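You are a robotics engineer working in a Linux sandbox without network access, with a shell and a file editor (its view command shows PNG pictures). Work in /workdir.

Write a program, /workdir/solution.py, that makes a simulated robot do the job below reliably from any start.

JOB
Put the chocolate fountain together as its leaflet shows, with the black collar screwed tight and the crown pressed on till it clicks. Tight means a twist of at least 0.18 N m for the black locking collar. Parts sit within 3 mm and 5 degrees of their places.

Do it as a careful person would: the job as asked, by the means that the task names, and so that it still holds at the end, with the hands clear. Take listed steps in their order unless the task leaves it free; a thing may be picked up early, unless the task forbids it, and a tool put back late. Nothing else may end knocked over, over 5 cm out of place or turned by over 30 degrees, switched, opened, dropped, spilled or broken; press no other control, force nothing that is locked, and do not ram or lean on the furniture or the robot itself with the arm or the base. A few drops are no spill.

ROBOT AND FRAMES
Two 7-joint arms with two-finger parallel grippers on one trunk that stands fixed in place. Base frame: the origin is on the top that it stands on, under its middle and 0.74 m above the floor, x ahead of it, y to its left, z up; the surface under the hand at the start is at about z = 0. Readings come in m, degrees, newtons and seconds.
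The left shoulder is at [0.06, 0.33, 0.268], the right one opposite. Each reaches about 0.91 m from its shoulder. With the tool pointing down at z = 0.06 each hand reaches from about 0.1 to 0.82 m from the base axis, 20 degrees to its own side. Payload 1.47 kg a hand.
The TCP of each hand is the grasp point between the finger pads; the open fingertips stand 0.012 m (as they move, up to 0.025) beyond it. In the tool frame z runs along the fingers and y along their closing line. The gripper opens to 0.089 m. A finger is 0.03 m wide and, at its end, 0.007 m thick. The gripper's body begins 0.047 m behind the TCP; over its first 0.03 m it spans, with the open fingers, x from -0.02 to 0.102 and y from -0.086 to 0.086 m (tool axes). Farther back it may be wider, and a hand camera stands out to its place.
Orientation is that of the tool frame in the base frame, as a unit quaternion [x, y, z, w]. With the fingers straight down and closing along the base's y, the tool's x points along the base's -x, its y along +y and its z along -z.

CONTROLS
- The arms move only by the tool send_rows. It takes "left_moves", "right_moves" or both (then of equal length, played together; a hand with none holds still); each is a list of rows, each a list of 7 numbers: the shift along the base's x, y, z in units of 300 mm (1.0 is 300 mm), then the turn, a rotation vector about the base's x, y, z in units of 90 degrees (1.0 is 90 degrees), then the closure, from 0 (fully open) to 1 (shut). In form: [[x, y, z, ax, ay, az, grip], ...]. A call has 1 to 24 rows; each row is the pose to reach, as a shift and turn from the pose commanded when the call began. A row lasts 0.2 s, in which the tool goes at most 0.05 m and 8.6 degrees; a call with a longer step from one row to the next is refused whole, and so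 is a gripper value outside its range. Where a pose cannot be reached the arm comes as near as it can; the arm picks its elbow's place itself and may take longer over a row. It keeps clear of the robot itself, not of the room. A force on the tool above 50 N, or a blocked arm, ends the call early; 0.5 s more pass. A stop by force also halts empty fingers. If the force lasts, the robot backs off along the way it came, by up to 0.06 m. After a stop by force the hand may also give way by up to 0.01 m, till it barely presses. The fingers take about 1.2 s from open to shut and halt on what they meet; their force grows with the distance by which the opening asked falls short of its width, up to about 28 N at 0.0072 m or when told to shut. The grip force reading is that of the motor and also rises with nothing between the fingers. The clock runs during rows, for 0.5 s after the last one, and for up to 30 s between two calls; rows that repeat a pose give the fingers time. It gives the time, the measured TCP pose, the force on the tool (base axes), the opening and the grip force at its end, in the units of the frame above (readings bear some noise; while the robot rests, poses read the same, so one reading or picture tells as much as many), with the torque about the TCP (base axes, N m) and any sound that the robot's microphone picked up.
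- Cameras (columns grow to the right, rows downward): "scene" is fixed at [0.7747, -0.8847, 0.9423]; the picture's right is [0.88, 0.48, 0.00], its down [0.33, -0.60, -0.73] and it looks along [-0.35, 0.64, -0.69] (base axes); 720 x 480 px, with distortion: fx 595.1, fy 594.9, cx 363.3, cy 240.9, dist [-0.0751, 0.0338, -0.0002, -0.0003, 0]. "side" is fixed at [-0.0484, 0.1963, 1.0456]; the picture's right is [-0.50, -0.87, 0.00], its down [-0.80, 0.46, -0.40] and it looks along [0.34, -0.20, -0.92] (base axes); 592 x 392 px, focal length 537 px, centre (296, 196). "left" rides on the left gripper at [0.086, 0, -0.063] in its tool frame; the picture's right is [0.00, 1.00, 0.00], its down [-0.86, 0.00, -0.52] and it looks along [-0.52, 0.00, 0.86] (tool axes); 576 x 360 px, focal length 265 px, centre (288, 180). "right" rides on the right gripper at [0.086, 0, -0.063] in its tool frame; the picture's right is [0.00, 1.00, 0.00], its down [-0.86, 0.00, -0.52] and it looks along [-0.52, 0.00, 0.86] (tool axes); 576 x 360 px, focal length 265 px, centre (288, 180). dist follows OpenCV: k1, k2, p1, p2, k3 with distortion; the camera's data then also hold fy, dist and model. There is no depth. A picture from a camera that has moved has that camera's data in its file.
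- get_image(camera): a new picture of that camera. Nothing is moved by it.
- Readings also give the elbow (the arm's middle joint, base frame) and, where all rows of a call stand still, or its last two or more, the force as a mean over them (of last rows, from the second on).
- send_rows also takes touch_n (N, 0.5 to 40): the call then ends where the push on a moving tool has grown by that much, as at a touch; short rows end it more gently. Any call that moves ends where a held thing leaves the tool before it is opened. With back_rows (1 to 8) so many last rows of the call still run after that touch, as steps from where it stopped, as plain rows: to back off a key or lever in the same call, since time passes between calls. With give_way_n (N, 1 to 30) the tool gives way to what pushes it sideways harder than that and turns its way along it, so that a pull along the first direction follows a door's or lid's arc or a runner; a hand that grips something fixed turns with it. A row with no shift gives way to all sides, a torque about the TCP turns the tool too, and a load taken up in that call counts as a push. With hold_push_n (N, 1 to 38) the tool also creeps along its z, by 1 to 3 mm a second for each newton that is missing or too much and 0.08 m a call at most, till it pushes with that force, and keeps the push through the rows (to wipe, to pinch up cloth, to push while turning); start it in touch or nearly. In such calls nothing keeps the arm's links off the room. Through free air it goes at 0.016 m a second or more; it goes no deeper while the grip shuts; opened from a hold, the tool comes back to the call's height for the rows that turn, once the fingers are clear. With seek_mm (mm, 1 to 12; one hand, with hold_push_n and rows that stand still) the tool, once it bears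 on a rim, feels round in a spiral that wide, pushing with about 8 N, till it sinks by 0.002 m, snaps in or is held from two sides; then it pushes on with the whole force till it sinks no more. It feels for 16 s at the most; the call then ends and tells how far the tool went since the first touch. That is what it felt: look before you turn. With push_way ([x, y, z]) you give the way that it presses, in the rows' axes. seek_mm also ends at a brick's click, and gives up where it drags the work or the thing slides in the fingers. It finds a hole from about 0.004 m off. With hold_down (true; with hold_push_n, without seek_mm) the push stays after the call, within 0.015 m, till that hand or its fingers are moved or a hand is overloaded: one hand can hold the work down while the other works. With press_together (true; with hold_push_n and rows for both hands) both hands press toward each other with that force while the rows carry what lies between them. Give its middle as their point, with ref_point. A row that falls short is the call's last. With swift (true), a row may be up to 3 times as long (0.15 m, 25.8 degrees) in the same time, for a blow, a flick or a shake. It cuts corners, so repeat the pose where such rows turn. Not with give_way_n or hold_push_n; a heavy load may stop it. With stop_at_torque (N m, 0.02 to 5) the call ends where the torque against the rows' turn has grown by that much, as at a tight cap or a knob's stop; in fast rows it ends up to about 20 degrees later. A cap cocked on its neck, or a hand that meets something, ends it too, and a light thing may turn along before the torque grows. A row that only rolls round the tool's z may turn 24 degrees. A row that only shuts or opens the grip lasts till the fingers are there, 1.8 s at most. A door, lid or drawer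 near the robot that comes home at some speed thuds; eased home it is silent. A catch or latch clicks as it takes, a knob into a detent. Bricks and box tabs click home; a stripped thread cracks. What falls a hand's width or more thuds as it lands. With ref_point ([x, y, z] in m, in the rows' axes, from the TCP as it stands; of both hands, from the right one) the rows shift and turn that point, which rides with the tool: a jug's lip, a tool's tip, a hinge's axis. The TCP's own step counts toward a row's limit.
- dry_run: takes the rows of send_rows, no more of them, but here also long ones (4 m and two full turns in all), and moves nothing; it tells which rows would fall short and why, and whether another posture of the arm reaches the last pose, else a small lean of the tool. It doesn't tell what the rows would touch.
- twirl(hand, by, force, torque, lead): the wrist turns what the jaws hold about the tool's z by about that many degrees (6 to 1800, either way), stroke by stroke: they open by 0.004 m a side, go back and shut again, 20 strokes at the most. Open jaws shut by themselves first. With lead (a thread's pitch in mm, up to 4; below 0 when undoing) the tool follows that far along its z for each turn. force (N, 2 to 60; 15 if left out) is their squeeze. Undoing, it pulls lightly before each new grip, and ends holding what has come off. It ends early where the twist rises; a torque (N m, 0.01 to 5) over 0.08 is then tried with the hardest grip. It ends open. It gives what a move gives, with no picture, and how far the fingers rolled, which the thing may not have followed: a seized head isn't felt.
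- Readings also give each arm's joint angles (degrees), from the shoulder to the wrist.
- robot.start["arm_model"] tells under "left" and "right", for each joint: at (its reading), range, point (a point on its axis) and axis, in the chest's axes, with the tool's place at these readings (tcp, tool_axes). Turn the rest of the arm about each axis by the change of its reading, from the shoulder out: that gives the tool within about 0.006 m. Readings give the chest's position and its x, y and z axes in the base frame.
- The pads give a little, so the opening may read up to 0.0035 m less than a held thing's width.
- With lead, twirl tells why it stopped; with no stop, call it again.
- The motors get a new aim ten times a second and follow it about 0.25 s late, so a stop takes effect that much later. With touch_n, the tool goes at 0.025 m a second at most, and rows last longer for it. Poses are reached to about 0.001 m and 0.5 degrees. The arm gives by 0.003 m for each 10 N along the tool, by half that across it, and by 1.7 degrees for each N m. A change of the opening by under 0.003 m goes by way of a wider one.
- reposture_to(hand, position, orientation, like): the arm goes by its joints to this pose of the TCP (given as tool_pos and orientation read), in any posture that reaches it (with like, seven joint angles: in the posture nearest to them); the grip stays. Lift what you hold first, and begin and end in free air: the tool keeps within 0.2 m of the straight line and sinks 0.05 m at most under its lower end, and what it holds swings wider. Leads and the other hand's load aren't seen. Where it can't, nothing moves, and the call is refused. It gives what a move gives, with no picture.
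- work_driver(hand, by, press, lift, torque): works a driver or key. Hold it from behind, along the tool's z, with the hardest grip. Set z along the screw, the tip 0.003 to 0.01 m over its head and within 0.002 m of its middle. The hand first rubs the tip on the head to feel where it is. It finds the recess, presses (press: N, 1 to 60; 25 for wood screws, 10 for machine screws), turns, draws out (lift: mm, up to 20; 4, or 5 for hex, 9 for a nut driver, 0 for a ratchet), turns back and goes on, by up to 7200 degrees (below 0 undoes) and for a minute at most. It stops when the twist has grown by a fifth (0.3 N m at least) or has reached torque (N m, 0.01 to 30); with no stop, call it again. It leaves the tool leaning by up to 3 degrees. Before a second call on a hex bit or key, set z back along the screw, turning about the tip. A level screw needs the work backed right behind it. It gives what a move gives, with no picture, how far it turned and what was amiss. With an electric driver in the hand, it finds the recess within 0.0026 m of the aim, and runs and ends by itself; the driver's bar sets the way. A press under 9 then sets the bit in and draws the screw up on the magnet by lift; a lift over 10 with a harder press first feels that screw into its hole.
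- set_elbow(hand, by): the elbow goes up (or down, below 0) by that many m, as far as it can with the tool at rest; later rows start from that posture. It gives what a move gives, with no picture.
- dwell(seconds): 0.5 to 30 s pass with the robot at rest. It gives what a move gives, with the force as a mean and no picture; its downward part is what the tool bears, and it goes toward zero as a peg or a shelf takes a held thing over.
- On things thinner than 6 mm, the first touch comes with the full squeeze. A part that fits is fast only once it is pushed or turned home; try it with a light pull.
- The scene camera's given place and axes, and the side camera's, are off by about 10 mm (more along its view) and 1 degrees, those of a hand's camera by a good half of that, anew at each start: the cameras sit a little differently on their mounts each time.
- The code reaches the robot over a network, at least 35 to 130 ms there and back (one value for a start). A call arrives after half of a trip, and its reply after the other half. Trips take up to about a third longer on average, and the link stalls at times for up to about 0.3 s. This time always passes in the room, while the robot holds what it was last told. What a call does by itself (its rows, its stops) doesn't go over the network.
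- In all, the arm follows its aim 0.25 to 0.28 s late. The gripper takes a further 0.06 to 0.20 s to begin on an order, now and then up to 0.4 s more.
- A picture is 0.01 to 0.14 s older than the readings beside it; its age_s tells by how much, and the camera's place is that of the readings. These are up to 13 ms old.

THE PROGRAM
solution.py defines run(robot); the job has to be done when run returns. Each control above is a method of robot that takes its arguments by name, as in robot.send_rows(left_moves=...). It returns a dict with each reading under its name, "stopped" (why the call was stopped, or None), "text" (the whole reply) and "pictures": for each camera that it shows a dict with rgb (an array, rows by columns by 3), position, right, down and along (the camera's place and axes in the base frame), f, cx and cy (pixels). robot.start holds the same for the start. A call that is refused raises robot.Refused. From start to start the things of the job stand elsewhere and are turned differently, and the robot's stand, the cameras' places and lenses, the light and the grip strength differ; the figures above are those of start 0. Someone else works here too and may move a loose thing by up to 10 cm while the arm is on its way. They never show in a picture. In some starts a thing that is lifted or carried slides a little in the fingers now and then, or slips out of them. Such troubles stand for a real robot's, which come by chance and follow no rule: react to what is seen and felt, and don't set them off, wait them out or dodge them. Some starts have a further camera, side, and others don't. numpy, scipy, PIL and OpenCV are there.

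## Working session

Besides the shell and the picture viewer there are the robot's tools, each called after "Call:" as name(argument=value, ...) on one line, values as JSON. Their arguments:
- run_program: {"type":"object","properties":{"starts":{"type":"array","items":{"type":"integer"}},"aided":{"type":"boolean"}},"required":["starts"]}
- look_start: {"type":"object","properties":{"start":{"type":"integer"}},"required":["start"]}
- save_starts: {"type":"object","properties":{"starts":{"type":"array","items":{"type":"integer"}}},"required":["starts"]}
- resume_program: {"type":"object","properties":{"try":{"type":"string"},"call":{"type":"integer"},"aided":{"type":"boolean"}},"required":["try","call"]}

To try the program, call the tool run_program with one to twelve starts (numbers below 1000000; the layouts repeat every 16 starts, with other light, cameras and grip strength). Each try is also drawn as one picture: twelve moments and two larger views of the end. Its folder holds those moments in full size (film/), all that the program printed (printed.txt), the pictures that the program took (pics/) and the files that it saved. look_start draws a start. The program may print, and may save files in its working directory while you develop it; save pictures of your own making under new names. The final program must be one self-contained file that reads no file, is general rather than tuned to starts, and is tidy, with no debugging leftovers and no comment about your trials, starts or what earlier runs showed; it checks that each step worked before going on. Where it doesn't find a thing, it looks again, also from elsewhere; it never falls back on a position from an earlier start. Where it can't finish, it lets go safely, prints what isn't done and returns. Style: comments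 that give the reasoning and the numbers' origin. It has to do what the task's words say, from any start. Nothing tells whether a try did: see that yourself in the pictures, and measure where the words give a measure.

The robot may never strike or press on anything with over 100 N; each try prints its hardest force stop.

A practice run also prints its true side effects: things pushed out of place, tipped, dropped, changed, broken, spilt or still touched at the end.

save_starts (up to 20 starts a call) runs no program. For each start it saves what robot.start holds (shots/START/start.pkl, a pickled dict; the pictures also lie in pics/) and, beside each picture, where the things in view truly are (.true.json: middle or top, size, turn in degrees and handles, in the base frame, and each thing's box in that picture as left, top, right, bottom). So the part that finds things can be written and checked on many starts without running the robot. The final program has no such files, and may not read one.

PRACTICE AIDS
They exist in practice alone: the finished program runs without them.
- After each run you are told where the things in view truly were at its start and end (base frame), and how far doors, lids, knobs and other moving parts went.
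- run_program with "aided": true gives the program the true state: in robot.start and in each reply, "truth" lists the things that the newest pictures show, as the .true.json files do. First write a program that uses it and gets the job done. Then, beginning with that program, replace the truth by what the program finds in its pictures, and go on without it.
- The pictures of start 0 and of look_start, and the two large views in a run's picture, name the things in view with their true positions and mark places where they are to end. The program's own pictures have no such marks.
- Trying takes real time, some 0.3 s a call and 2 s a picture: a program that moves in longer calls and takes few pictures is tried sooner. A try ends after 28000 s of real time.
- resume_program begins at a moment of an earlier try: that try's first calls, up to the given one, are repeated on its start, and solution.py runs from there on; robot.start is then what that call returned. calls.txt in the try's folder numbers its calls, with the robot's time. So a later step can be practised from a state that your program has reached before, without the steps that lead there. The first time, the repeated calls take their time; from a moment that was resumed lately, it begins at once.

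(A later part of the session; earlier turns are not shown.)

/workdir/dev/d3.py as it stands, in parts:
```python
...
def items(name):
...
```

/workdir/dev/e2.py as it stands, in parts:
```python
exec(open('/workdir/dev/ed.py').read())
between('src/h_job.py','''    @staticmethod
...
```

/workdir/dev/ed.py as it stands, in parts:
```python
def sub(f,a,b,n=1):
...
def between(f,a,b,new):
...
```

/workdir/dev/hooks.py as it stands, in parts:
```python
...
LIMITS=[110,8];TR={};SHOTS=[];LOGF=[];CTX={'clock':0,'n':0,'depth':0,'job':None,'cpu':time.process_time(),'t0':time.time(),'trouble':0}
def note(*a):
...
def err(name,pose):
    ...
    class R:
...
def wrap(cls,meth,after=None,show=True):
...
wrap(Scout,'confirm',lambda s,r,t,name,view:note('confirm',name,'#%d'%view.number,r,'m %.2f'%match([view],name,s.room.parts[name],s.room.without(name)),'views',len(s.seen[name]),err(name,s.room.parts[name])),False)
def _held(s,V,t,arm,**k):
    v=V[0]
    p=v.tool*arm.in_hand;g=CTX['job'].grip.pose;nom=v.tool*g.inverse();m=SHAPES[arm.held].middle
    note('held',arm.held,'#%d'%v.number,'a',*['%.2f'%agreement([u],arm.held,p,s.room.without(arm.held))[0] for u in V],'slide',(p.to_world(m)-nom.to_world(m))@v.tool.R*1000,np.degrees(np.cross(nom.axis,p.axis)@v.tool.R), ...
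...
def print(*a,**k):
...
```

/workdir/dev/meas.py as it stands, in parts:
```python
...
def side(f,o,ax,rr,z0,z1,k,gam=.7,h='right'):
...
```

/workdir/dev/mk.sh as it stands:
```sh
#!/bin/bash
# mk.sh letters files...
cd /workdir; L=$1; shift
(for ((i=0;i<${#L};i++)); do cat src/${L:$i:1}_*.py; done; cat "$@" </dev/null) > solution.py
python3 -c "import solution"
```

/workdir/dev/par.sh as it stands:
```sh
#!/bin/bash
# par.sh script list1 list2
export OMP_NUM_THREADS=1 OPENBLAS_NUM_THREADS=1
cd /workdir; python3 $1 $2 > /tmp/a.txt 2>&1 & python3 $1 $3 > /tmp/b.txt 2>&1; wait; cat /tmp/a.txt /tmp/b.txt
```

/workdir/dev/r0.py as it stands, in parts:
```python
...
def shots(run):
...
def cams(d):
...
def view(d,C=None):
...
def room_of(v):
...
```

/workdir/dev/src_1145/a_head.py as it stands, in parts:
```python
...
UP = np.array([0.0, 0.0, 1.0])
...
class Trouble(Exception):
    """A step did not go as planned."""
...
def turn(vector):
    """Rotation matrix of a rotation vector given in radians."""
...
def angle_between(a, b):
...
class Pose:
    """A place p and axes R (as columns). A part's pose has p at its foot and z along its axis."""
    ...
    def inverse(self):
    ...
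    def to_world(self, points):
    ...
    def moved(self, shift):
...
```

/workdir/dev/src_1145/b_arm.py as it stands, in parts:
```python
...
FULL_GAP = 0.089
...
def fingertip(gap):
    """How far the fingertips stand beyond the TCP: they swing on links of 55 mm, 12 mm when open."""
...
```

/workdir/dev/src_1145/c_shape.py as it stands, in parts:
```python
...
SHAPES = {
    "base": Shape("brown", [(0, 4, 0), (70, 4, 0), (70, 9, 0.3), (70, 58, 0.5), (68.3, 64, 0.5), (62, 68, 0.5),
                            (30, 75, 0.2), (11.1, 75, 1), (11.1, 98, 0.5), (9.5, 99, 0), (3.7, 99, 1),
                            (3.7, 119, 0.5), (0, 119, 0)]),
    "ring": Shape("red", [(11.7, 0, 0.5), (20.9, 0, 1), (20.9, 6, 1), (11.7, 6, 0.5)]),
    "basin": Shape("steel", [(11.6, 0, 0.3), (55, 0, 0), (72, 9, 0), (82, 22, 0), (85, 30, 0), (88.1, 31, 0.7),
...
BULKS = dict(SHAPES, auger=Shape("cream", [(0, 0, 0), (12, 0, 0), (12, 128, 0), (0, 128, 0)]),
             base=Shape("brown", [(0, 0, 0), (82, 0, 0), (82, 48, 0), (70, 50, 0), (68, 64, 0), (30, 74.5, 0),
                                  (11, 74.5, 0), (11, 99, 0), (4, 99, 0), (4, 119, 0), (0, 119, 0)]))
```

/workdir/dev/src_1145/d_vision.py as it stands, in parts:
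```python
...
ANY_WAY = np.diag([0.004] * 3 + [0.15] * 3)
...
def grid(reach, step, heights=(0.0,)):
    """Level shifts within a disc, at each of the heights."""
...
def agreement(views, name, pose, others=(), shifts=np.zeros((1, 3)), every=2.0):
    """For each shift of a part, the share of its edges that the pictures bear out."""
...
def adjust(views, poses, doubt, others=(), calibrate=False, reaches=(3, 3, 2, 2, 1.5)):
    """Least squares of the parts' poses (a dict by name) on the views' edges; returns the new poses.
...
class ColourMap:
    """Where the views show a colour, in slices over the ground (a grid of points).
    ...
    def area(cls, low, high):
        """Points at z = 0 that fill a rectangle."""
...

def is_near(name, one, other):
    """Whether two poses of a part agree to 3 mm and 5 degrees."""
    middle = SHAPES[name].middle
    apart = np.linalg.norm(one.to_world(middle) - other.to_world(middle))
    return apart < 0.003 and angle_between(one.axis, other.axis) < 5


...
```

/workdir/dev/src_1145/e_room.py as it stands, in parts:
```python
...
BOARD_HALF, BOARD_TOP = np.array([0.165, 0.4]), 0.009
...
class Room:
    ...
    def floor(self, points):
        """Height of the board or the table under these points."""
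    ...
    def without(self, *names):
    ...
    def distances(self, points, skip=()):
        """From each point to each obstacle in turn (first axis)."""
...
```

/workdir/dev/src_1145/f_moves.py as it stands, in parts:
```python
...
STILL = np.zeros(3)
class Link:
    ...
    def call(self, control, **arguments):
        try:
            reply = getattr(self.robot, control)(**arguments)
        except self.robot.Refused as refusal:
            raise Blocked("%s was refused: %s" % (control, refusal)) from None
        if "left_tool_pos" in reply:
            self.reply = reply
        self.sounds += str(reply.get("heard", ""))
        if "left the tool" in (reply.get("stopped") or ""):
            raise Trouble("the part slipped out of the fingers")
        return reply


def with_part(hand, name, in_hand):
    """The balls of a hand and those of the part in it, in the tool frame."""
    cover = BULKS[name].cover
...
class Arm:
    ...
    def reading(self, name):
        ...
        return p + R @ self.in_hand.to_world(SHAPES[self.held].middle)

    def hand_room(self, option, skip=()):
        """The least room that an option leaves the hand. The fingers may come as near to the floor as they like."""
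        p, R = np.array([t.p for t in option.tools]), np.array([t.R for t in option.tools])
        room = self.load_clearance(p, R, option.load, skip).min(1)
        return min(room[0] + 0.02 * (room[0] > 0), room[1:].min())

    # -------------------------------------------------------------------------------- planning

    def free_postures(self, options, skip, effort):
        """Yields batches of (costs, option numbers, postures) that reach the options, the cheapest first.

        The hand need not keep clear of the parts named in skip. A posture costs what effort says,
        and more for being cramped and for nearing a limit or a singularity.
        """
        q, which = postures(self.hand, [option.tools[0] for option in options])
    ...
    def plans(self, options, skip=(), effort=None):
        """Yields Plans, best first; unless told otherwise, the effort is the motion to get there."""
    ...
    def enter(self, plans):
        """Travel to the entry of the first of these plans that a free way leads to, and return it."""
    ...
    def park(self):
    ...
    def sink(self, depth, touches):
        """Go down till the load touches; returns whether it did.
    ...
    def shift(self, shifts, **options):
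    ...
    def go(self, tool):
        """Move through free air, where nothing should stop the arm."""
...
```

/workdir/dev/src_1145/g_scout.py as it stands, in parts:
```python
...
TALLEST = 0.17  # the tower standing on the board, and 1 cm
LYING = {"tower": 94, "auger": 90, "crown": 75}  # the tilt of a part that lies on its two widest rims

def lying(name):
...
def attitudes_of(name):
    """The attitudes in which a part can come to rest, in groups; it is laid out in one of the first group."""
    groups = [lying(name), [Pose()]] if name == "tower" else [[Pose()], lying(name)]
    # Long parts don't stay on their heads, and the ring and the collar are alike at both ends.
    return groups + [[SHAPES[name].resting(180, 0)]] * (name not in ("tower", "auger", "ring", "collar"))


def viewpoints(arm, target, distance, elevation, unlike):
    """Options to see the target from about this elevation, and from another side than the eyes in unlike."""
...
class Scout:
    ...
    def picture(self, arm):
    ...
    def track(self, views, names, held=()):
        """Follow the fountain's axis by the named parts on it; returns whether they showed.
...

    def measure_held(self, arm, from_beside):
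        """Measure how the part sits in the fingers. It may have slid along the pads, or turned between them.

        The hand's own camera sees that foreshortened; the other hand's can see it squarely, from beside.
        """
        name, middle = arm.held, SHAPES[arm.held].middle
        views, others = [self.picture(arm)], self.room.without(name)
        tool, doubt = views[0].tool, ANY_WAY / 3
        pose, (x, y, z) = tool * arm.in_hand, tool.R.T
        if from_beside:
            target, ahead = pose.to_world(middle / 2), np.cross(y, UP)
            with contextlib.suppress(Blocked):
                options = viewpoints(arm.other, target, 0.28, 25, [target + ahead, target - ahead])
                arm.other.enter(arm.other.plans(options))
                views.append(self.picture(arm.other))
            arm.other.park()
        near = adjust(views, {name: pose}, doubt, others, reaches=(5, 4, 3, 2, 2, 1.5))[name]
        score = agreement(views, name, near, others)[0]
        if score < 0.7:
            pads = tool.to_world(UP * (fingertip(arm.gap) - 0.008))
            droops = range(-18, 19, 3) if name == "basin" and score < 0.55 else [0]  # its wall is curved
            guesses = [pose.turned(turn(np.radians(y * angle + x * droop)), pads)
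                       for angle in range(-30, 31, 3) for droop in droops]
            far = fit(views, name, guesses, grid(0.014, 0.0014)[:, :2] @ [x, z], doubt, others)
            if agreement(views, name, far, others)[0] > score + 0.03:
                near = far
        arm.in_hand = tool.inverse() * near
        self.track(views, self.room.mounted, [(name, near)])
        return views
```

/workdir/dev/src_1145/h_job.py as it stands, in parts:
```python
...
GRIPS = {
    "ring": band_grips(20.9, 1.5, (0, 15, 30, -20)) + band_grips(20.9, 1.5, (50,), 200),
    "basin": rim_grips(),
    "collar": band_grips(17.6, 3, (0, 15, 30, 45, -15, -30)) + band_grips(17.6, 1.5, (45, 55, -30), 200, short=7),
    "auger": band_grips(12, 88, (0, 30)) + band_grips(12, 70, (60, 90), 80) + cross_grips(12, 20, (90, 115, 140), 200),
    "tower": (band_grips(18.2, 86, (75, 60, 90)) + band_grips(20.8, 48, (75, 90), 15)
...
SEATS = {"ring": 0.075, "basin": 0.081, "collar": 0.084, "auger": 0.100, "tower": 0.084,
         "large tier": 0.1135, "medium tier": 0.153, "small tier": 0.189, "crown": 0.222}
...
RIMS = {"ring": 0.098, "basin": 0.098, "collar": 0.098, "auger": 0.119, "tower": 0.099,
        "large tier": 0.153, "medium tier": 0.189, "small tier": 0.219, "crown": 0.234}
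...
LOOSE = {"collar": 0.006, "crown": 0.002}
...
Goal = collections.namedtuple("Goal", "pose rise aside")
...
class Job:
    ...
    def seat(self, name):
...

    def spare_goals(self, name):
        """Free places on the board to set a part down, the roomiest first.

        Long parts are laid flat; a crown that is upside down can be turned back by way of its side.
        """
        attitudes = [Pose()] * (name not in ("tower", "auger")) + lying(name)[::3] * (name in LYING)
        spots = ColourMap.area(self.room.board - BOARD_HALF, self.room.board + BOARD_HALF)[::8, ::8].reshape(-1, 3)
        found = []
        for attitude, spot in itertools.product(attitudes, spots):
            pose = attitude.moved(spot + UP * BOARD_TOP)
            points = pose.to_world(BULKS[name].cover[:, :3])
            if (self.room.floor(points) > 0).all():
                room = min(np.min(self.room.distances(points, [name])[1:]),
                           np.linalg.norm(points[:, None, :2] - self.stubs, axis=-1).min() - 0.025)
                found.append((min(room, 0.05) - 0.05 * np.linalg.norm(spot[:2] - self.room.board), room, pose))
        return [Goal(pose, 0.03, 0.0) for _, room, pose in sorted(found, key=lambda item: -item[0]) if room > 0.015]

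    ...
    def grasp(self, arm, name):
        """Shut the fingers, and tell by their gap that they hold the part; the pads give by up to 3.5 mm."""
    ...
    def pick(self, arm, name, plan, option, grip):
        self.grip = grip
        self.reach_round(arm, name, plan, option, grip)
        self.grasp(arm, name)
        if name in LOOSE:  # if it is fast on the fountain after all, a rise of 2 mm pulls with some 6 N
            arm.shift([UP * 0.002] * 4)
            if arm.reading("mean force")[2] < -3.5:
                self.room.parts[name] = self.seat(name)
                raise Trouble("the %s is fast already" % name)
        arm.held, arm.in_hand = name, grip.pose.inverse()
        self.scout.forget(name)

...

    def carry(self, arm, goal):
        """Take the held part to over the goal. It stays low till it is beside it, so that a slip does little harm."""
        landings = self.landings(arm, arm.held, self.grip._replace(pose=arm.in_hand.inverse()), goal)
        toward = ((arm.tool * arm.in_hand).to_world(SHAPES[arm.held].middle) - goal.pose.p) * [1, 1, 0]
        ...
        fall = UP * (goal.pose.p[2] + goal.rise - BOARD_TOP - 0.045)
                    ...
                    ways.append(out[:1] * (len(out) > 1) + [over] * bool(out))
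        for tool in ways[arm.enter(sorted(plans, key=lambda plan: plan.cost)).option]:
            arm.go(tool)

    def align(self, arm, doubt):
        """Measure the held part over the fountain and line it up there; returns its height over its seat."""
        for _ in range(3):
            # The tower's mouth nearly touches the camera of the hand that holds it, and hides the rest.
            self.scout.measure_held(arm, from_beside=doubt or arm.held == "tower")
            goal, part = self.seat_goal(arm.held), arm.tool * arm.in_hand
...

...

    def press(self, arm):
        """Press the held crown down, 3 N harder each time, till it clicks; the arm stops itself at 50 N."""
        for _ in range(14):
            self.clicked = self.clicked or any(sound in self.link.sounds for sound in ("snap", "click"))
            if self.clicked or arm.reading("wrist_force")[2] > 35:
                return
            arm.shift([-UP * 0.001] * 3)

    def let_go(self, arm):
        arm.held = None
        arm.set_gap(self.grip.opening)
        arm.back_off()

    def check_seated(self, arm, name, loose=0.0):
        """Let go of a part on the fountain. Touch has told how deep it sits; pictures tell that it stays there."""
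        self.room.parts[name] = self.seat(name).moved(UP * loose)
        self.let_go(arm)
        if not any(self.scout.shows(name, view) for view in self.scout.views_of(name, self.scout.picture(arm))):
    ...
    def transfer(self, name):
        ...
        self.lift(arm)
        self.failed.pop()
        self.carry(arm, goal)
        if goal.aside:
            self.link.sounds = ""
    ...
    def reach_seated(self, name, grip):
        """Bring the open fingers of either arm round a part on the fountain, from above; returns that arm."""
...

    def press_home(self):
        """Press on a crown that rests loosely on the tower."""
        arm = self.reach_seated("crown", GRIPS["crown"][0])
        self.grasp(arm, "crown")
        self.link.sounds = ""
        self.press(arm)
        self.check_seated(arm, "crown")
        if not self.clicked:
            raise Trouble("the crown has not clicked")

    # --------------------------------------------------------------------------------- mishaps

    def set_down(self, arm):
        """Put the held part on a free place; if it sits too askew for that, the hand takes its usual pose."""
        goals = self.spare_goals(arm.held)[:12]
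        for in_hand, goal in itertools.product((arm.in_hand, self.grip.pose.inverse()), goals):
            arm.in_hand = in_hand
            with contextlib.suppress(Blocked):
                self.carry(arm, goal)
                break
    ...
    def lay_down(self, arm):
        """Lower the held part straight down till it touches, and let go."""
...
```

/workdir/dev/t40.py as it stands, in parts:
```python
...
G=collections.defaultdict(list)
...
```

```bash
cd /workdir && cat dev/ed.py && cat > /tmp/e1.py <<'E'
exec(open('/workdir/dev/ed.py').read())
s=open('/workdir/src/g_scout.py').read()
i=s.index('    def measure_held(')
s=s[:i]+'''    def measure_held(self, arm, usual, from_beside):
        """Measure how the part sits in the fingers; usual is its pose in them as it was gripped.

        The hand's own camera sees that foreshortened. The other hand's can see it squarely, from beside,
        and is also called in where the part seems to have moved.
        """
        name, views = arm.held, [self.picture(arm)]
        tool, others = views[0].tool, self.room.without(name)
        guesses = [tool * in_hand for in_hand in dict.fromkeys((usual, arm.in_hand))]
        pose = None if from_beside else held_pose(views, name, guesses, others)
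        if not (pose and is_near(name, pose, guesses[-1], 0.006)):
            target, ahead = guesses[0].to_world(SHAPES[name].middle / 2), np.cross(tool.R[:, 1], UP)
            with contextlib.suppress(Blocked):
                options = viewpoints(arm.other, target, 0.28, 25, [target + ahead, target - ahead])
                arm.other.enter(arm.other.plans(options))
                views.append(self.picture(arm.other))
            arm.other.park()
            pose = held_pose(views, name, guesses, others)
        arm.in_hand = tool.inverse() * pose
        self.track(views, self.room.mounted, [(name, pose)])
        return views
'''
open('/workdir/src/g_scout.py','w').write(s)
s=open('/workdir/src/d_vision.py').read()
s=s.replace('''def is_near(name, one, other):
    """Whether two poses of a part agree to 3 mm and 5 degrees."""''','''def is_near(name, one, other, reach=0.003):
    """Whether two poses of a part agree to within reach and 5 degrees."""''').replace('return apart < 0.003 and angle','return apart < reach and angle')
s+='''

def held_pose(views, name, guesses, others):
    """The pose of a part in the hand that took the first view.

    It lies near one of the guesses, or has slid along the pads and turned between them from the first guess.
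    """
    tool = views[0].tool
    x, y, z = tool.R.T

    def support(pose, shifts=np.zeros((1, 3)), every=2.0):
        """Each view counts alike: seen end-on from close by, the auger's flights pass for its hub."""
        return np.mean([agreement([view], name, pose, others, shifts, every) for view in views], 0)

    def refined(guess):
        return adjust(views, {name: guess}, ANY_WAY / 3, others, reaches=(5, 4, 3, 2, 2, 1.5))[name]

    near = max(map(refined, guesses), key=support)
    if support(near) > 0.7:
        return near
    pads, shifts = tool.to_world(UP * (fingertip(views[0].gap) - 0.008)), grid(0.018, 0.0015)[:, :2] @ [x, z]
    droops = range(-18, 19, 3) if name == "basin" and support(near) < 0.55 else [0]  # its wall is curved
    turned = [guesses[0].turned(turn(np.radians(y * angle + x * droop)), pads)
              for angle in range(-33, 34, 3) for droop in droops]
    scores = np.array([support(pose, shifts, 4.0 + 4 * (name == "basin")) for pose in turned])
    far = max((refined(turned[k].moved(shifts[scores[k].argmax()])) for k in np.argsort(-scores.max(1))[:3]), key=support)
    return far if support(far) > support(near) + 0.03 else near
'''
open('/workdir/src/d_vision.py','w').write(s)
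E
python3 /tmp/e1.py; cat > dev/t42.py <<'E'
exec(open('/workdir/dev/r0.py').read())
import io,contextlib
with contextlib.redirect_stdout(io.StringIO()): exec(open('/workdir/dev/t40.py').read())
part,mod=sys.argv[1].split(':');byrun=collections.defaultdict(list)
for n,L in G.items():
    for x in L:
        if x[10]: k0=x[2]
        if x[0][:3]>='028' and len(x[3].split())==2 and (n==part or part=='rest' and n not in('auger','tower')): byrun[x[0]].append((n,x,k0))
for i,(run,L) in enumerate(byrun.items()):
    if mod and i%4!=int(mod): continue
    D=shots(run)
    for n,x,k0 in L:
        d=D[x[2]];C=cams(d);V=[view(d,C),view(D[x[2]+1],C)];tool=V[0].tool;others=room_of(V[0]).without(n)
        g=[tool*Pose(*D[k0]['in_hand'])]+[tool*V[0].in_hand]*(k0!=x[2]);t=time.time()
        p=held_pose(V,n,g,others);T=d['truth'].get(n)
        print(run,n,'#%d'%x[2],'a',*['%.2f'%agreement([v],n,p,others)[0] for v in V],'ERR',((p.to_world(SHAPES[n].middle)-T['centre'])*1000).round(1),'dt %.0f'%(angle_between(p.axis,UP)-T['tilt']),'| old',x[3],x[11][3:30],'%.0fs'%(time.time()-t))
E
dev/par.sh dev/t42.py auger: rest:
```

```text
def sub(f,a,b,n=1):
    f='/workdir/'+f;s=open(f).read();assert s.count(a)>=1,(f,a);open(f,'w').write(s.replace(a,b) if n==0 else s.replace(a,b,n))
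def between(f,a,b,new):
    f='/workdir/'+f;s=open(f).read();i=s.index(a);j=s.index(b,i+1) if b else len(s);open(f,'w').write(s[:i]+new+s[j:])
028_start60 auger #26 a 0.47 0.71 ERR [-0.3 -1.8  1.4] dt 0 | old 0.51 0.64  [ 0.3 -0.5  0.2] dt -0 (ol 1s
028_start60 auger #28 a 0.45 0.53 ERR [ 0.4 -0.1  0.2] dt -0 | old 0.45 0.52  [ 0.5 -0.2 -0.6] dt -1 (ol 1s
040_start108 auger #26 a 0.51 0.55 ERR [ 0.3 -0.5  1.1] dt -0 | old 0.57 0.54  [-0.2  0.1 -1.3] dt 1 (old 1s
040_start108 auger #28 a 0.55 0.56 ERR [-0.9  0.1 -1.8] dt -1 | old 0.55 0.56  [-0.9  0.1 -1.8] dt -1 (ol 1s
041_start120 auger #37 a 0.52 0.67 ERR [-0.1 -0.3  0.5] dt 0 | old 0.58 0.35  [-43.1  -0.3  28.2] dt -6  1s
041_start120 auger #39 a 0.51 0.57 ERR [-0.1  1.4  1. ] dt -0 | old 0.50 0.40  [-25.5  44.4   6.9] dt -50 1s
041_start120 auger #41 a 0.53 0.58 ERR [-0.7  1.5  0.1] dt 0 | old 0.38 0.39  [-27.9  47.    0.1] dt -56 1s
041_start120 auger #43 a 0.56 0.58 ERR [-0.1  1.5  0.1] dt 0 | old 0.58 0.35  [-28.   45.7  -2.6] dt -55 1s
041_start120 auger #45 a 0.53 0.58 ERR [-1.   2.1  1.1] dt 0 | old 0.39 0.37  [-27.   47.4  -3.4] dt -54 1s
041_start120 auger #50 a 0.65 0.66 ERR [ 0.3  0.2 -0.1] dt -1 | old 0.65 0.66  [ 0.3  0.2 -0.1] dt -1 (ol 1s
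041_start124 auger #30 a 0.53 0.59 ERR [ 0.4 -0.9 -0.8] dt 1 | old 0.69 0.38  [ 12.6 -21.2  -3.7] dt -24 1s
041_start124 auger #32 a 0.54 0.63 ERR [ 0.2 -0.6 -0.6] dt 0 | old 0.64 0.30  [  0.9 -27.3 -14.3] dt -34 1s
041_start124 auger #34 a 0.56 0.58 ERR [-0.4 -0.7 -1. ] dt 0 | old 0.69 0.30  [ -0.5 -25.8 -18.3] dt -45 1s
041_start124 auger #36 a 0.56 0.59 ERR [ 0.2  0.2 -1. ] dt -1 | old 0.69 0.29  [ -0.1 -25.4 -18.5] dt -46 1s
041_start124 auger #38 a 0.55 0.57 ERR [-0.2 -0.5 -0.6] dt 0 | old 0.68 0.28  [ -0.3 -25.5 -18. ] dt -46 1s
030_start75 ring #15 a 0.61 0.60 ERR [ 1.1 -2.1 -1.2] dt -3 | old 0.62 0.57  [ 2.  -2.2 -2.1] dt -3 (ol 1s
030_start75 collar #27 a 0.57 0.71 ERR [-2.2  0.2 -0.1] dt 5 | old 0.68 0.69  [-0.9  1.1  0.8] dt 2 (old 1s
030_start75 large tier #46 a 0.55 0.55 ERR [-1.9  0.7 -3.8] dt 3 | old 0.54 0.46  [ 1.5 -3.  -0.1] dt 5 (old 1s
030_start75 large tier #48 a 0.46 0.59 ERR [ 0.7 -0.9 -1.2] dt -0 | old 0.47 0.53  [ 0.5 -0.8 -2.1] dt -2 (ol 1s
039_start60 basin #18 a 0.69 0.58 ERR [ 0.  -1.  -1.3] dt -0 | old 0.69 0.57  [ 0.1 -1.3 -1.3] dt -0 (ol 7s
030_start74 collar #26 a 0.72 0.45 ERR [ 0.3  0.3 -1.1] dt -2 | old 0.72 0.45  [ 0.3  0.3 -1.1] dt -2 (ol 1s
030_start74 small tier #48 a 0.65 0.40 ERR [  1.7  -1.2 -11. ] dt -4 | old 0.66 0.31  [-0.2  0.  -7.4] dt -3 (ol 1s
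028_start66 medium tier #38 a 0.66 0.64 ERR [ 0.9 -0.4  1.7] dt -0 | old 0.67 0.64  [ 1.  -0.5  1.6] dt 0 (old 1s
028_start66 medium tier #40 a 0.64 0.62 ERR [ 0.2 -0.9  1.3] dt 0 | old 0.64 0.62  [ 0.2 -0.9  1.3] dt 0 (old 1s
034_start85 medium tier #38 a 0.76 0.69 ERR [0.2 1.2 0.7] dt -1 | old 0.76 0.68  [ 0.2  1.2 -0.3] dt -1 (ol 1s
034_start85 medium tier #40 a 0.68 0.57 ERR [-0.2  1.  -0.2] dt -1 | old 0.68 0.57  [-0.2  1.  -0.2] dt -1 (ol 1s
030_start73 small tier #41 a 0.73 0.47 ERR [-0.9  1.  -3.5] dt -3 | old 0.66 0.50  [-2.2  0.5 -3.2] dt -7 (ol 1s
030_start73 small tier #43 a 0.62 0.53 ERR [-2.4  0.8 -2.4] dt -6 | old 0.62 0.53  [-2.4  0.8 -2.4] dt -6 (ol 1s
034_start90 small tier #39 a 0.69 0.39 ERR [-0.5  1.6 -1.5] dt 0 | old 0.69 0.39  [-0.5  1.6 -1.5] dt 0 (old 1s
030_start78 crown #42 a 0.74 0.64 ERR [-0.5  0.5 -0.3] dt -1 | old 0.66 0.40  [-5.6 -3.8  1.5] dt -4 (ol 0s
```

```bash
cd /workdir && cat > /tmp/e2.py <<'E'
exec(open('/workdir/dev/ed.py').read())
J='src/h_job.py'
between(J,'    def spare_goals(self, name):','    # -------------------------------------------------------------------------------- planning','''    def spare_room(self, name, pose):
        """The room that a part at this pose has to all other things; none if it is not wholly on the board."""
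        points = pose.to_world(BULKS[name].cover[:, :3])
        if not self.room.floor(points).all():
            return 0.0
        return min(np.min(self.room.distances(points, [name])[1:]),
                   np.linalg.norm(points[:, None, :2] - self.stubs, axis=-1).min() - 0.025)

    def spare_goals(self, name, attitudes=None):
        """Free places on the board to set a part down, the roomiest first.

        Unless told otherwise, long parts are laid flat; a crown that is upside down can be turned by way of its side.
        """
        attitudes = attitudes or [Pose()] * (name not in LONG) + lying(name)[::3] * (name in LYING)
        spots = ColourMap.area(self.room.board - BOARD_HALF, self.room.board + BOARD_HALF)[::8, ::8].reshape(-1, 3)
        found = []
        for attitude, spot in itertools.product(attitudes, spots):
            pose = attitude.moved(spot + UP * BOARD_TOP)
            room = self.spare_room(name, pose)
            if room > 0.015:
                found.append((min(room, 0.05) - 0.05 * np.linalg.norm(spot[:2] - self.room.board), pose))
        return [Goal(pose, 0.03, 0.0) for _, pose in sorted(found, key=lambda item: -item[0])]

''')
sub(J,'''    def carry(self, arm, goal):''','''    def check_hold(self, arm):
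        """The basin is held by its edge. If it slides, it may sag by 30 degrees and would sweep the base along."""
        if arm.held == "basin" and not self.scout.sits_still(arm):
            if self.spare_room(arm.held, Pose([*(arm.tool * arm.in_hand).p[:2], BOARD_TOP])) > 0:
                self.lay_down(arm)
            raise Trouble("the basin sags in the fingers")

    def carry(self, arm, goal):''')
sub(J,'''        for tool in ways[arm.enter(sorted(plans, key=lambda plan: plan.cost)).option]:
            arm.go(tool)
''','''        for tool in ways[arm.enter(sorted(plans, key=lambda plan: plan.cost)).option]:
            self.check_hold(arm)
            arm.go(tool)
''')
sub(J,'''            # The tower's mouth nearly touches the camera of the hand that holds it, and hides the rest.
            self.scout.measure_held(arm, from_beside=doubt or arm.held == "tower")''','''            # The hand's own camera sees a long part nearly end-on.
            self.scout.measure_held(arm, self.grip.pose.inverse(), from_beside=doubt or arm.held in LONG)''')
between(J,'    def press(self, arm):','    def let_go(','''    def press(self, arm):
        """Press the held crown down, 2 N harder each time, till it clicks; that takes some 4 N."""
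        for _ in range(8):
            if self.link.heard_click() or arm.reading("wrist_force")[2] > 15:
                break
            arm.shift([-UP * 0.001] * 3)
        self.clicked = self.clicked or self.link.heard_click()

    @staticmethod
    def is_fast(arm):
        """Pull lightly on the gripped part: a rise of 3 mm meets some 4 N if it is fast, and none if it is loose."""
        arm.shift([STILL] * 5)
        before = arm.reading("mean force")[2]
        arm.shift([UP * 0.003] * 6)
        return arm.reading("mean force")[2] < min(before, 0) - 2.2

''')
sub(J,'''        if name in LOOSE:  # if it is fast on the fountain after all, a rise of 2 mm pulls with some 6 N
            arm.shift([UP * 0.002] * 4)
            if arm.reading("mean force")[2] < -3.5:
                self.room.parts[name] = self.seat(name)
                raise Trouble("the %s is fast already" % name)
''','''        if name in LOOSE and self.room.parts[name].p[2] > SEATS["ring"] and self.is_fast(arm):
            self.room.parts[name] = self.seat(name)
            raise Trouble("the %s is fast already" % name)
''')
sub(J,'''        self.failed.pop()
        self.carry(arm, goal)''','''        self.failed.pop()
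        self.check_hold(arm)
        self.carry(arm, goal)''')
between(J,'    def press_home(self):','    # --------------------------------------------------------------------------------- mishaps','''    def press_home(self):
        """Press on a crown that sits on the tower without having clicked.

        Tilted by 7 degrees it slides past its catch, so it is first raised over that, though not off the tower.
        """
        arm = self.reach_seated("crown", GRIPS["crown"][0])
        self.link.sounds = ""
        self.grasp(arm, "crown")
        self.clicked = self.is_fast(arm)
        rise = 0.003 if self.clicked else 0.009
        arm.go(arm.tool.moved(UP * (rise - 0.003)))
        arm.sink(rise + 0.004, [0, rise])
        self.press(arm)
        self.check_seated(arm, "crown")
        if not self.clicked:
            raise Trouble("the crown has not clicked")

''')
sub('src/f_moves.py','''            raise Trouble("the part slipped out of the fingers")
        return reply
''','''            raise Trouble("the part slipped out of the fingers")
        return reply

    def heard_click(self):
        return "snap" in self.sounds or "click" in self.sounds
''')
S='src/g_scout.py'
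sub(S,'''LYING = {''','''LONG = ("tower", "auger")
LYING = {''')
sub(S,'''(name not in ("tower", "auger", "ring", "collar"))''','''(name not in LONG + ("ring", "collar"))''')
sub(S,'''    def measure_held(self, arm, usual''','''    def sits_still(self, arm):
        """Whether the hand's own camera shows the held part, tilted by under 10 degrees from how it was gripped."""
        name, view, others = arm.held, self.picture(arm), self.room.without(arm.held)
        gripped = view.tool * arm.in_hand
        pose = held_pose([view], name, [gripped], others)
        return agreement([view], name, pose, others)[0] > 0.5 and angle_between(pose.axis, gripped.axis) < 10

    def measure_held(self, arm, usual''')
sub(S,'''        guesses = [tool * in_hand for in_hand in dict.fromkeys((usual, arm.in_hand))]
''','''        guesses = [tool * usual, tool * arm.in_hand]
''')
sub('dev/hooks.py','def _held(s,V,t,arm,**k):','def _held(s,V,t,arm,*a,**k):')
E
python3 /tmp/e2.py; dev/mk.sh abcdefgh; grep -h "held basin" runs/0[34]*/log.txt | grep -oE " a [0-9. ]+ slide" | awk '{print $2}' | sort -n | head -12 | tr '\n' ' '; echo; dev/par.sh dev/t42.py tower:0 tower:2 | cut -c1-130; cat dev/chaos.py; cat dev/stunts.py
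```

```text
0.59 0.60 0.61 0.61 0.61 0.61 0.62 0.62 0.62 0.63 0.63 0.63 
028_start56 tower #28 a 0.59 0.59 ERR [-0.8  0.6 -2.3] dt 1 | old 0.59 0.59  [-0.8  0.6 -1.3] dt 1 (old 1s
028_start63 tower #28 a 0.68 0.59 ERR [ 0.1 -0.7 -0.8] dt 1 | old 0.68 0.59  [ 0.1  0.3 -0.8] dt 1 (old 1s
028_start67 tower #28 a 0.75 0.59 ERR [-0.1 -1.1  0. ] dt 0 | old 0.75 0.59  [-0.1 -1.1  0. ] dt 0 (old 1s
030_start71 tower #28 a 0.52 0.58 ERR [ 0.5 -1.  -0.2] dt -1 | old 0.66 0.51  [ 0.6 -1.3 -1.2] dt -1 (ol 1s
030_start75 tower #41 a 0.55 0.62 ERR [ 0.6 -0.5 -1.1] dt -0 | old 0.55 0.63  [ 0.6 -0.5 -0.9] dt -0 (ol 1s
030_start80 tower #62 a 0.33 0.70 ERR [ 1.5 -0.2 -0.2] dt -0 | old 0.66 0.27  [-3.4 -5.  -6.9] dt -1 (ol 1s
034_start74 tower #28 a 0.56 0.56 ERR [-0.3 -0.2 -0.3] dt 1 | old 0.53 0.56  [-0.3  0.8 -0.3] dt 1 (old 1s
034_start84 tower #30 a 0.63 0.60 ERR [-0.4  1.1  0. ] dt -1 | old 0.63 0.60  [-0.4  0.1  0. ] dt -1 (ol 1s
034_start88 tower #32 a 0.58 0.53 ERR [-0.3  0.7 -1.3] dt 1 | old 0.58 0.53  [-0.3  0.7 -1.3] dt 1 (old 1s
040_start104 tower #28 a 0.54 0.61 ERR [ 0.4 -1.2 -1.1] dt 0 | old 0.54 0.61  [ 0.4 -1.2 -1.1] dt 0 (old 1s
040_start108 tower #34 a 0.59 0.61 ERR [-0.6  0.5 -0.6] dt 0 | old 0.61 0.61  [-0.5 -0.4 -0.6] dt 0 (old 1s
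040_start112 tower #40 a 0.59 0.51 ERR [-0.8 -0.7 -1.7] dt -0 | old 0.59 0.51  [-0.8 -0.7 -1.7] dt -0 (ol 1s
041_start116 tower #43 a 0.58 0.61 ERR [ 0.2  0.  -0.2] dt 0 | old 0.58 0.61  [ 0.2  0.  -0.2] dt 0 (old 1s
041_start123 tower #36 a 0.63 0.67 ERR [-0.  -0.   0.9] dt 0 | old 0.63 0.67  [-0.   1.   0.9] dt 0 (old 1s
028_start61 tower #28 a 0.59 0.53 ERR [ 0.3 -0.1 -1.2] dt 1 | old 0.59 0.53  [ 0.3 -0.1 -1.2] dt 1 (old 1s
028_start65 tower #30 a 0.63 0.59 ERR [-0.4 -0.4 -0.8] dt 0 | old 0.63 0.59  [-0.4 -0.4 -0.8] dt 0 (old 1s
028_start69 tower #32 a 0.67 0.54 ERR [-0.  -0.8 -1.4] dt -1 | old 0.67 0.54  [-0.   0.2 -1.4] dt -1 (ol 1s
030_start73 tower #30 a 0.45 0.66 ERR [-1.7 -0.9  1. ] dt -0 | old 0.68 0.26  [-2.3 -2.1 -5.3] dt 0 (old 1s
030_start78 tower #28 a 0.47 0.64 ERR [-0.4  1.4 -1.5] dt -0 | old 0.47 0.64  [-0.4  1.4 -1.5] dt -0 (ol 1s
030_start82 tower #28 a 0.72 0.60 ERR [-0.2  0.6  0.2] dt 1 | old 0.72 0.60  [-0.2  0.6  0.2] dt 1 (old 1s
034_start80 tower #28 a 0.54 0.66 ERR [-0.3 -0.5  0.7] dt 1 | old 0.62 0.56  [ 0.2 -0.1 -0.6] dt 0 (old 1s
034_start86 tower #28 a 0.57 0.49 ERR [-0.1 -0.1 -2. ] dt 1 | old 0.57 0.49  [-0.1 -0.1 -2. ] dt 1 (old 1s
034_start90 tower #28 a 0.71 0.66 ERR [ 0.  -0.5 -1. ] dt 1 | old 0.71 0.66  [ 0.   0.5 -1. ] dt 1 (old 1s
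040_start106 tower #28 a 0.62 0.59 ERR [ 0.2  0.6 -0.7] dt 0 | old 0.62 0.59  [ 0.2  0.6 -1.7] dt 0 (old 1s
040_start110 tower #32 a 0.52 0.54 ERR [-0.2 -0.  -1.2] dt -0 | old 0.52 0.54  [-0.2 -1.  -1.2] dt -0 (ol 1s
040_start114 tower #34 a 0.59 0.72 ERR [-1.7 -0.1 -0.1] dt 1 | old 0.59 0.73  [-1.7  0.1  0.1] dt 0 (old 1s
041_start119 tower #42 a 0.63 0.64 ERR [ 0.7  0.6 -1.1] dt 0 | old 0.63 0.64  [ 0.7  0.6 -1.1] dt 0 (old 1s
041_start126 tower #35 a 0.61 0.64 ERR [ 0.2  0.8 -0.8] dt 1 | old 0.61 0.64  [ 0.2  0.8 -0.8] dt 1 (old 1s

# ---- development only: let go of the held part at random moments, to try the recovery
LIMITS[:]=[130,16]
CH={'rng':None,'n':collections.Counter(),'due':{}}
_plain=Link.call
def _chaos(self,control,**k):
    r=_plain(self,control,**k);job=CTX['job']
    if CH['rng'] is None: CH['rng']=np.random.default_rng(int(time.time()*1e6)%2**32)
    for arm in job.arms.values():
        if arm.held and control in('send_rows','reposture_to') and (k.get('hand')==arm.hand or arm.hand+'_moves' in k) and 'touch_n' not in k:
            n=arm.held
            if n not in CH['due']: CH['due'][n]=CH['rng'].integers(1,6) if CH['rng'].random()<CHANCE.get(n,.6) else -1
            CH['due'][n]-=1
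            if CH['due'][n]==0:
                part=arm.tool*arm.in_hand;note('DROP',n,part.to_world(SHAPES[n].middle)*1000,'tilt %.0f'%angle_between(part.axis,UP))
                c=1-(arm.gap+.012)/FULL_GAP
                _plain(self,'send_rows',**{arm.hand+'_moves':[[0,0,0,0,0,0,c]]*3})
                raise Trouble('the part slipped out of the fingers')
    return r
Link.call=_chaos
CHANCE={}
_recover=Job.recover
def _rec(s):
    try: _recover(s)
    finally: pass
def _found(s,r,t,name,*a):
    x=TR.get(name);note('PRINT','FOUND',name,err(name,s.room.parts.get(name)))
wrap(Scout,'find',_found,False)

# ---- development only: first lay some parts in awkward attitudes, to try the recovery
LIMITS[:]=[150,16]
def stunt(job,name,poses):
    for arm in job.arms.values(): arm.park()
    for pose in poses:
        goal=Goal(pose,.03,0.);pick=job.best_pick(name,goal)
        if pick:
            job.choose=lambda n:(goal,pick)
            try: job.transfer(name)
            except Trouble as e: note('PRINT stunt trouble',e);job.recover()
            finally: del job.choose
            note('PRINT STUNT',name,'aim tilt %.0f'%angle_between(pose.axis,UP),err(name,job.room.parts.get(name)));return True
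    note('PRINT STUNT impossible',name)
_mount=Job.mount
def _stunt_mount(job,name):
    rng=np.random.default_rng(int(time.time()*1e6)%2**32);S=SHAPES[name]
    if name in job.room.parts and name in('ring','collar','auger','tower','crown') and rng.random()<.7:
        spots=[g.pose.to_world(S.middle)*[1,1,0]+UP*BOARD_TOP for g in job.spare_goals(name)[:60:20]]
        L=lying(name);L=[L[i] for i in rng.permutation(24)[:8]]
        if name=='tower':
            poses=[]
            for side,b in itertools.product((-1,1),(-20,-35,-5)):
                d=rot_z(float(-side*b))[:,0]*1;n=np.cross(UP,d)*-side
                poses.append(S.resting(94,np.degrees(np.arctan2(-d[1],-d[0]))).moved(np.array([.06,.33*side,0])+n*.092+d*.005))
            stunt(job,name,poses)
        else:
            stunt(job,name,[a.moved(s) for s in spots for a in L])
            if name=='crown' and name in job.room.parts and rng.random()<.7: stunt(job,name,[S.resting(180,0).moved(s) for s in spots])
        job.scout.forget(name,job.room.parts[name].p if name in job.room.parts else job.scout.last_place.get(name))
    _mount(job,name)
Job.mount=_stunt_mount
def _found(s,r,t,name,*a): note('PRINT','FOUND',name,err(name,s.room.parts.get(name)))
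wrap(Scout,'find',_found,False)
```

```bash
cd /workdir && cat > /tmp/e3.py <<'E'
exec(open('/workdir/dev/ed.py').read())
J='src/h_job.py'
sub(J,'''        self.clicked = self.is_fast(arm)
        rise = 0.003 if self.clicked else 0.009
        arm.go(arm.tool.moved(UP * (rise - 0.003)))
        arm.sink(rise + 0.004, [0, rise])
''','''        rise = RIMS["crown"] - SEATS["crown"] - 0.003
        arm.go(arm.tool.moved(UP * rise))
        arm.sink(rise + 0.004, [0, rise])
''')
sub(J,'''        self.clicked = self.clicked or self.link.heard_click()
''','''        self.clicked = self.link.heard_click()
''')
sub(J,'''        """Put the held part on a free place; if it sits too askew for that, the hand takes its usual pose."""
        goals = self.spare_goals(arm.held)[:12]
''','''        """Put the held part on a free place; if it sits too askew for that, the hand takes its usual pose.

        A long part that is held from above cannot be laid flat, and is stood up.
        """
        goals = self.spare_goals(arm.held)[:12] + self.spare_goals(arm.held, [Pose()])[:4] * (arm.held in LONG)
''')
E
python3 /tmp/e3.py; cat >> dev/hooks.py <<'E'
def _sits(s,r,t,arm):
    p=arm.tool*arm.in_hand;note('sits',arm.held,'#%d'%(len(SHOTS)-1),r,'gap %.1f'%(arm.gap*1000),err(arm.held,p),'cpu %.0f'%t)
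wrap(Scout,'sits_still',_sits,False)
wrap(Job,'lay_down')
E
cat > dev/stunts2.py <<'E'

# ---- development only: provoke the mishaps whose handling is to be tried
LIMITS[:]=[130,12]
ST=set()
def once(tag,p):
    if tag in ST: return False
    ST.add(tag);go=np.random.default_rng(int(time.time()*1e6)%2**32).random()<p
    if go: note('PRINT STUNT',tag)
    return go
_lift=Job.lift
def _lift2(job,arm):
    _lift(job,arm)
    if arm.held=='basin' and once('sag',.55):
        c=1-(arm.gap+.005)/FULL_GAP
        job.link.call('send_rows',**{arm.hand+'_moves':[[0,0,.02,0,0,0,c],[0,0,.04,0,0,0,c],[0,0,.06,0,0,0,1],[0,0,.06,0,0,0,1]]})
Job.lift=_lift2
_align=Job.align
def _align2(job,arm,doubt):
    h=_align(job,arm,doubt)
    if arm.held=='auger' and once('auger down',.35): raise Trouble('a stunt')
    if arm.held=='crown' and once('crown tilt',.85):
        t=arm.tool;arm.go(t.turned(turn(t.R[:,1]*np.radians(9)),(t*arm.in_hand).to_world(UP*.003)))
    return h
Job.align=_align2
def _found(s,r,t,name,*a): note('PRINT','FOUND',name,err(name,s.room.parts.get(name)))
wrap(Scout,'find',_found,False)
E
dev/mk.sh abcdefgh; python3 dev/lint.py | grep -v ^word; dev/mk.sh abcdefgh dev/hooks.py dev/stunts2.py
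```

```text
unused def run 2047
undefined set()
line 846 122
```

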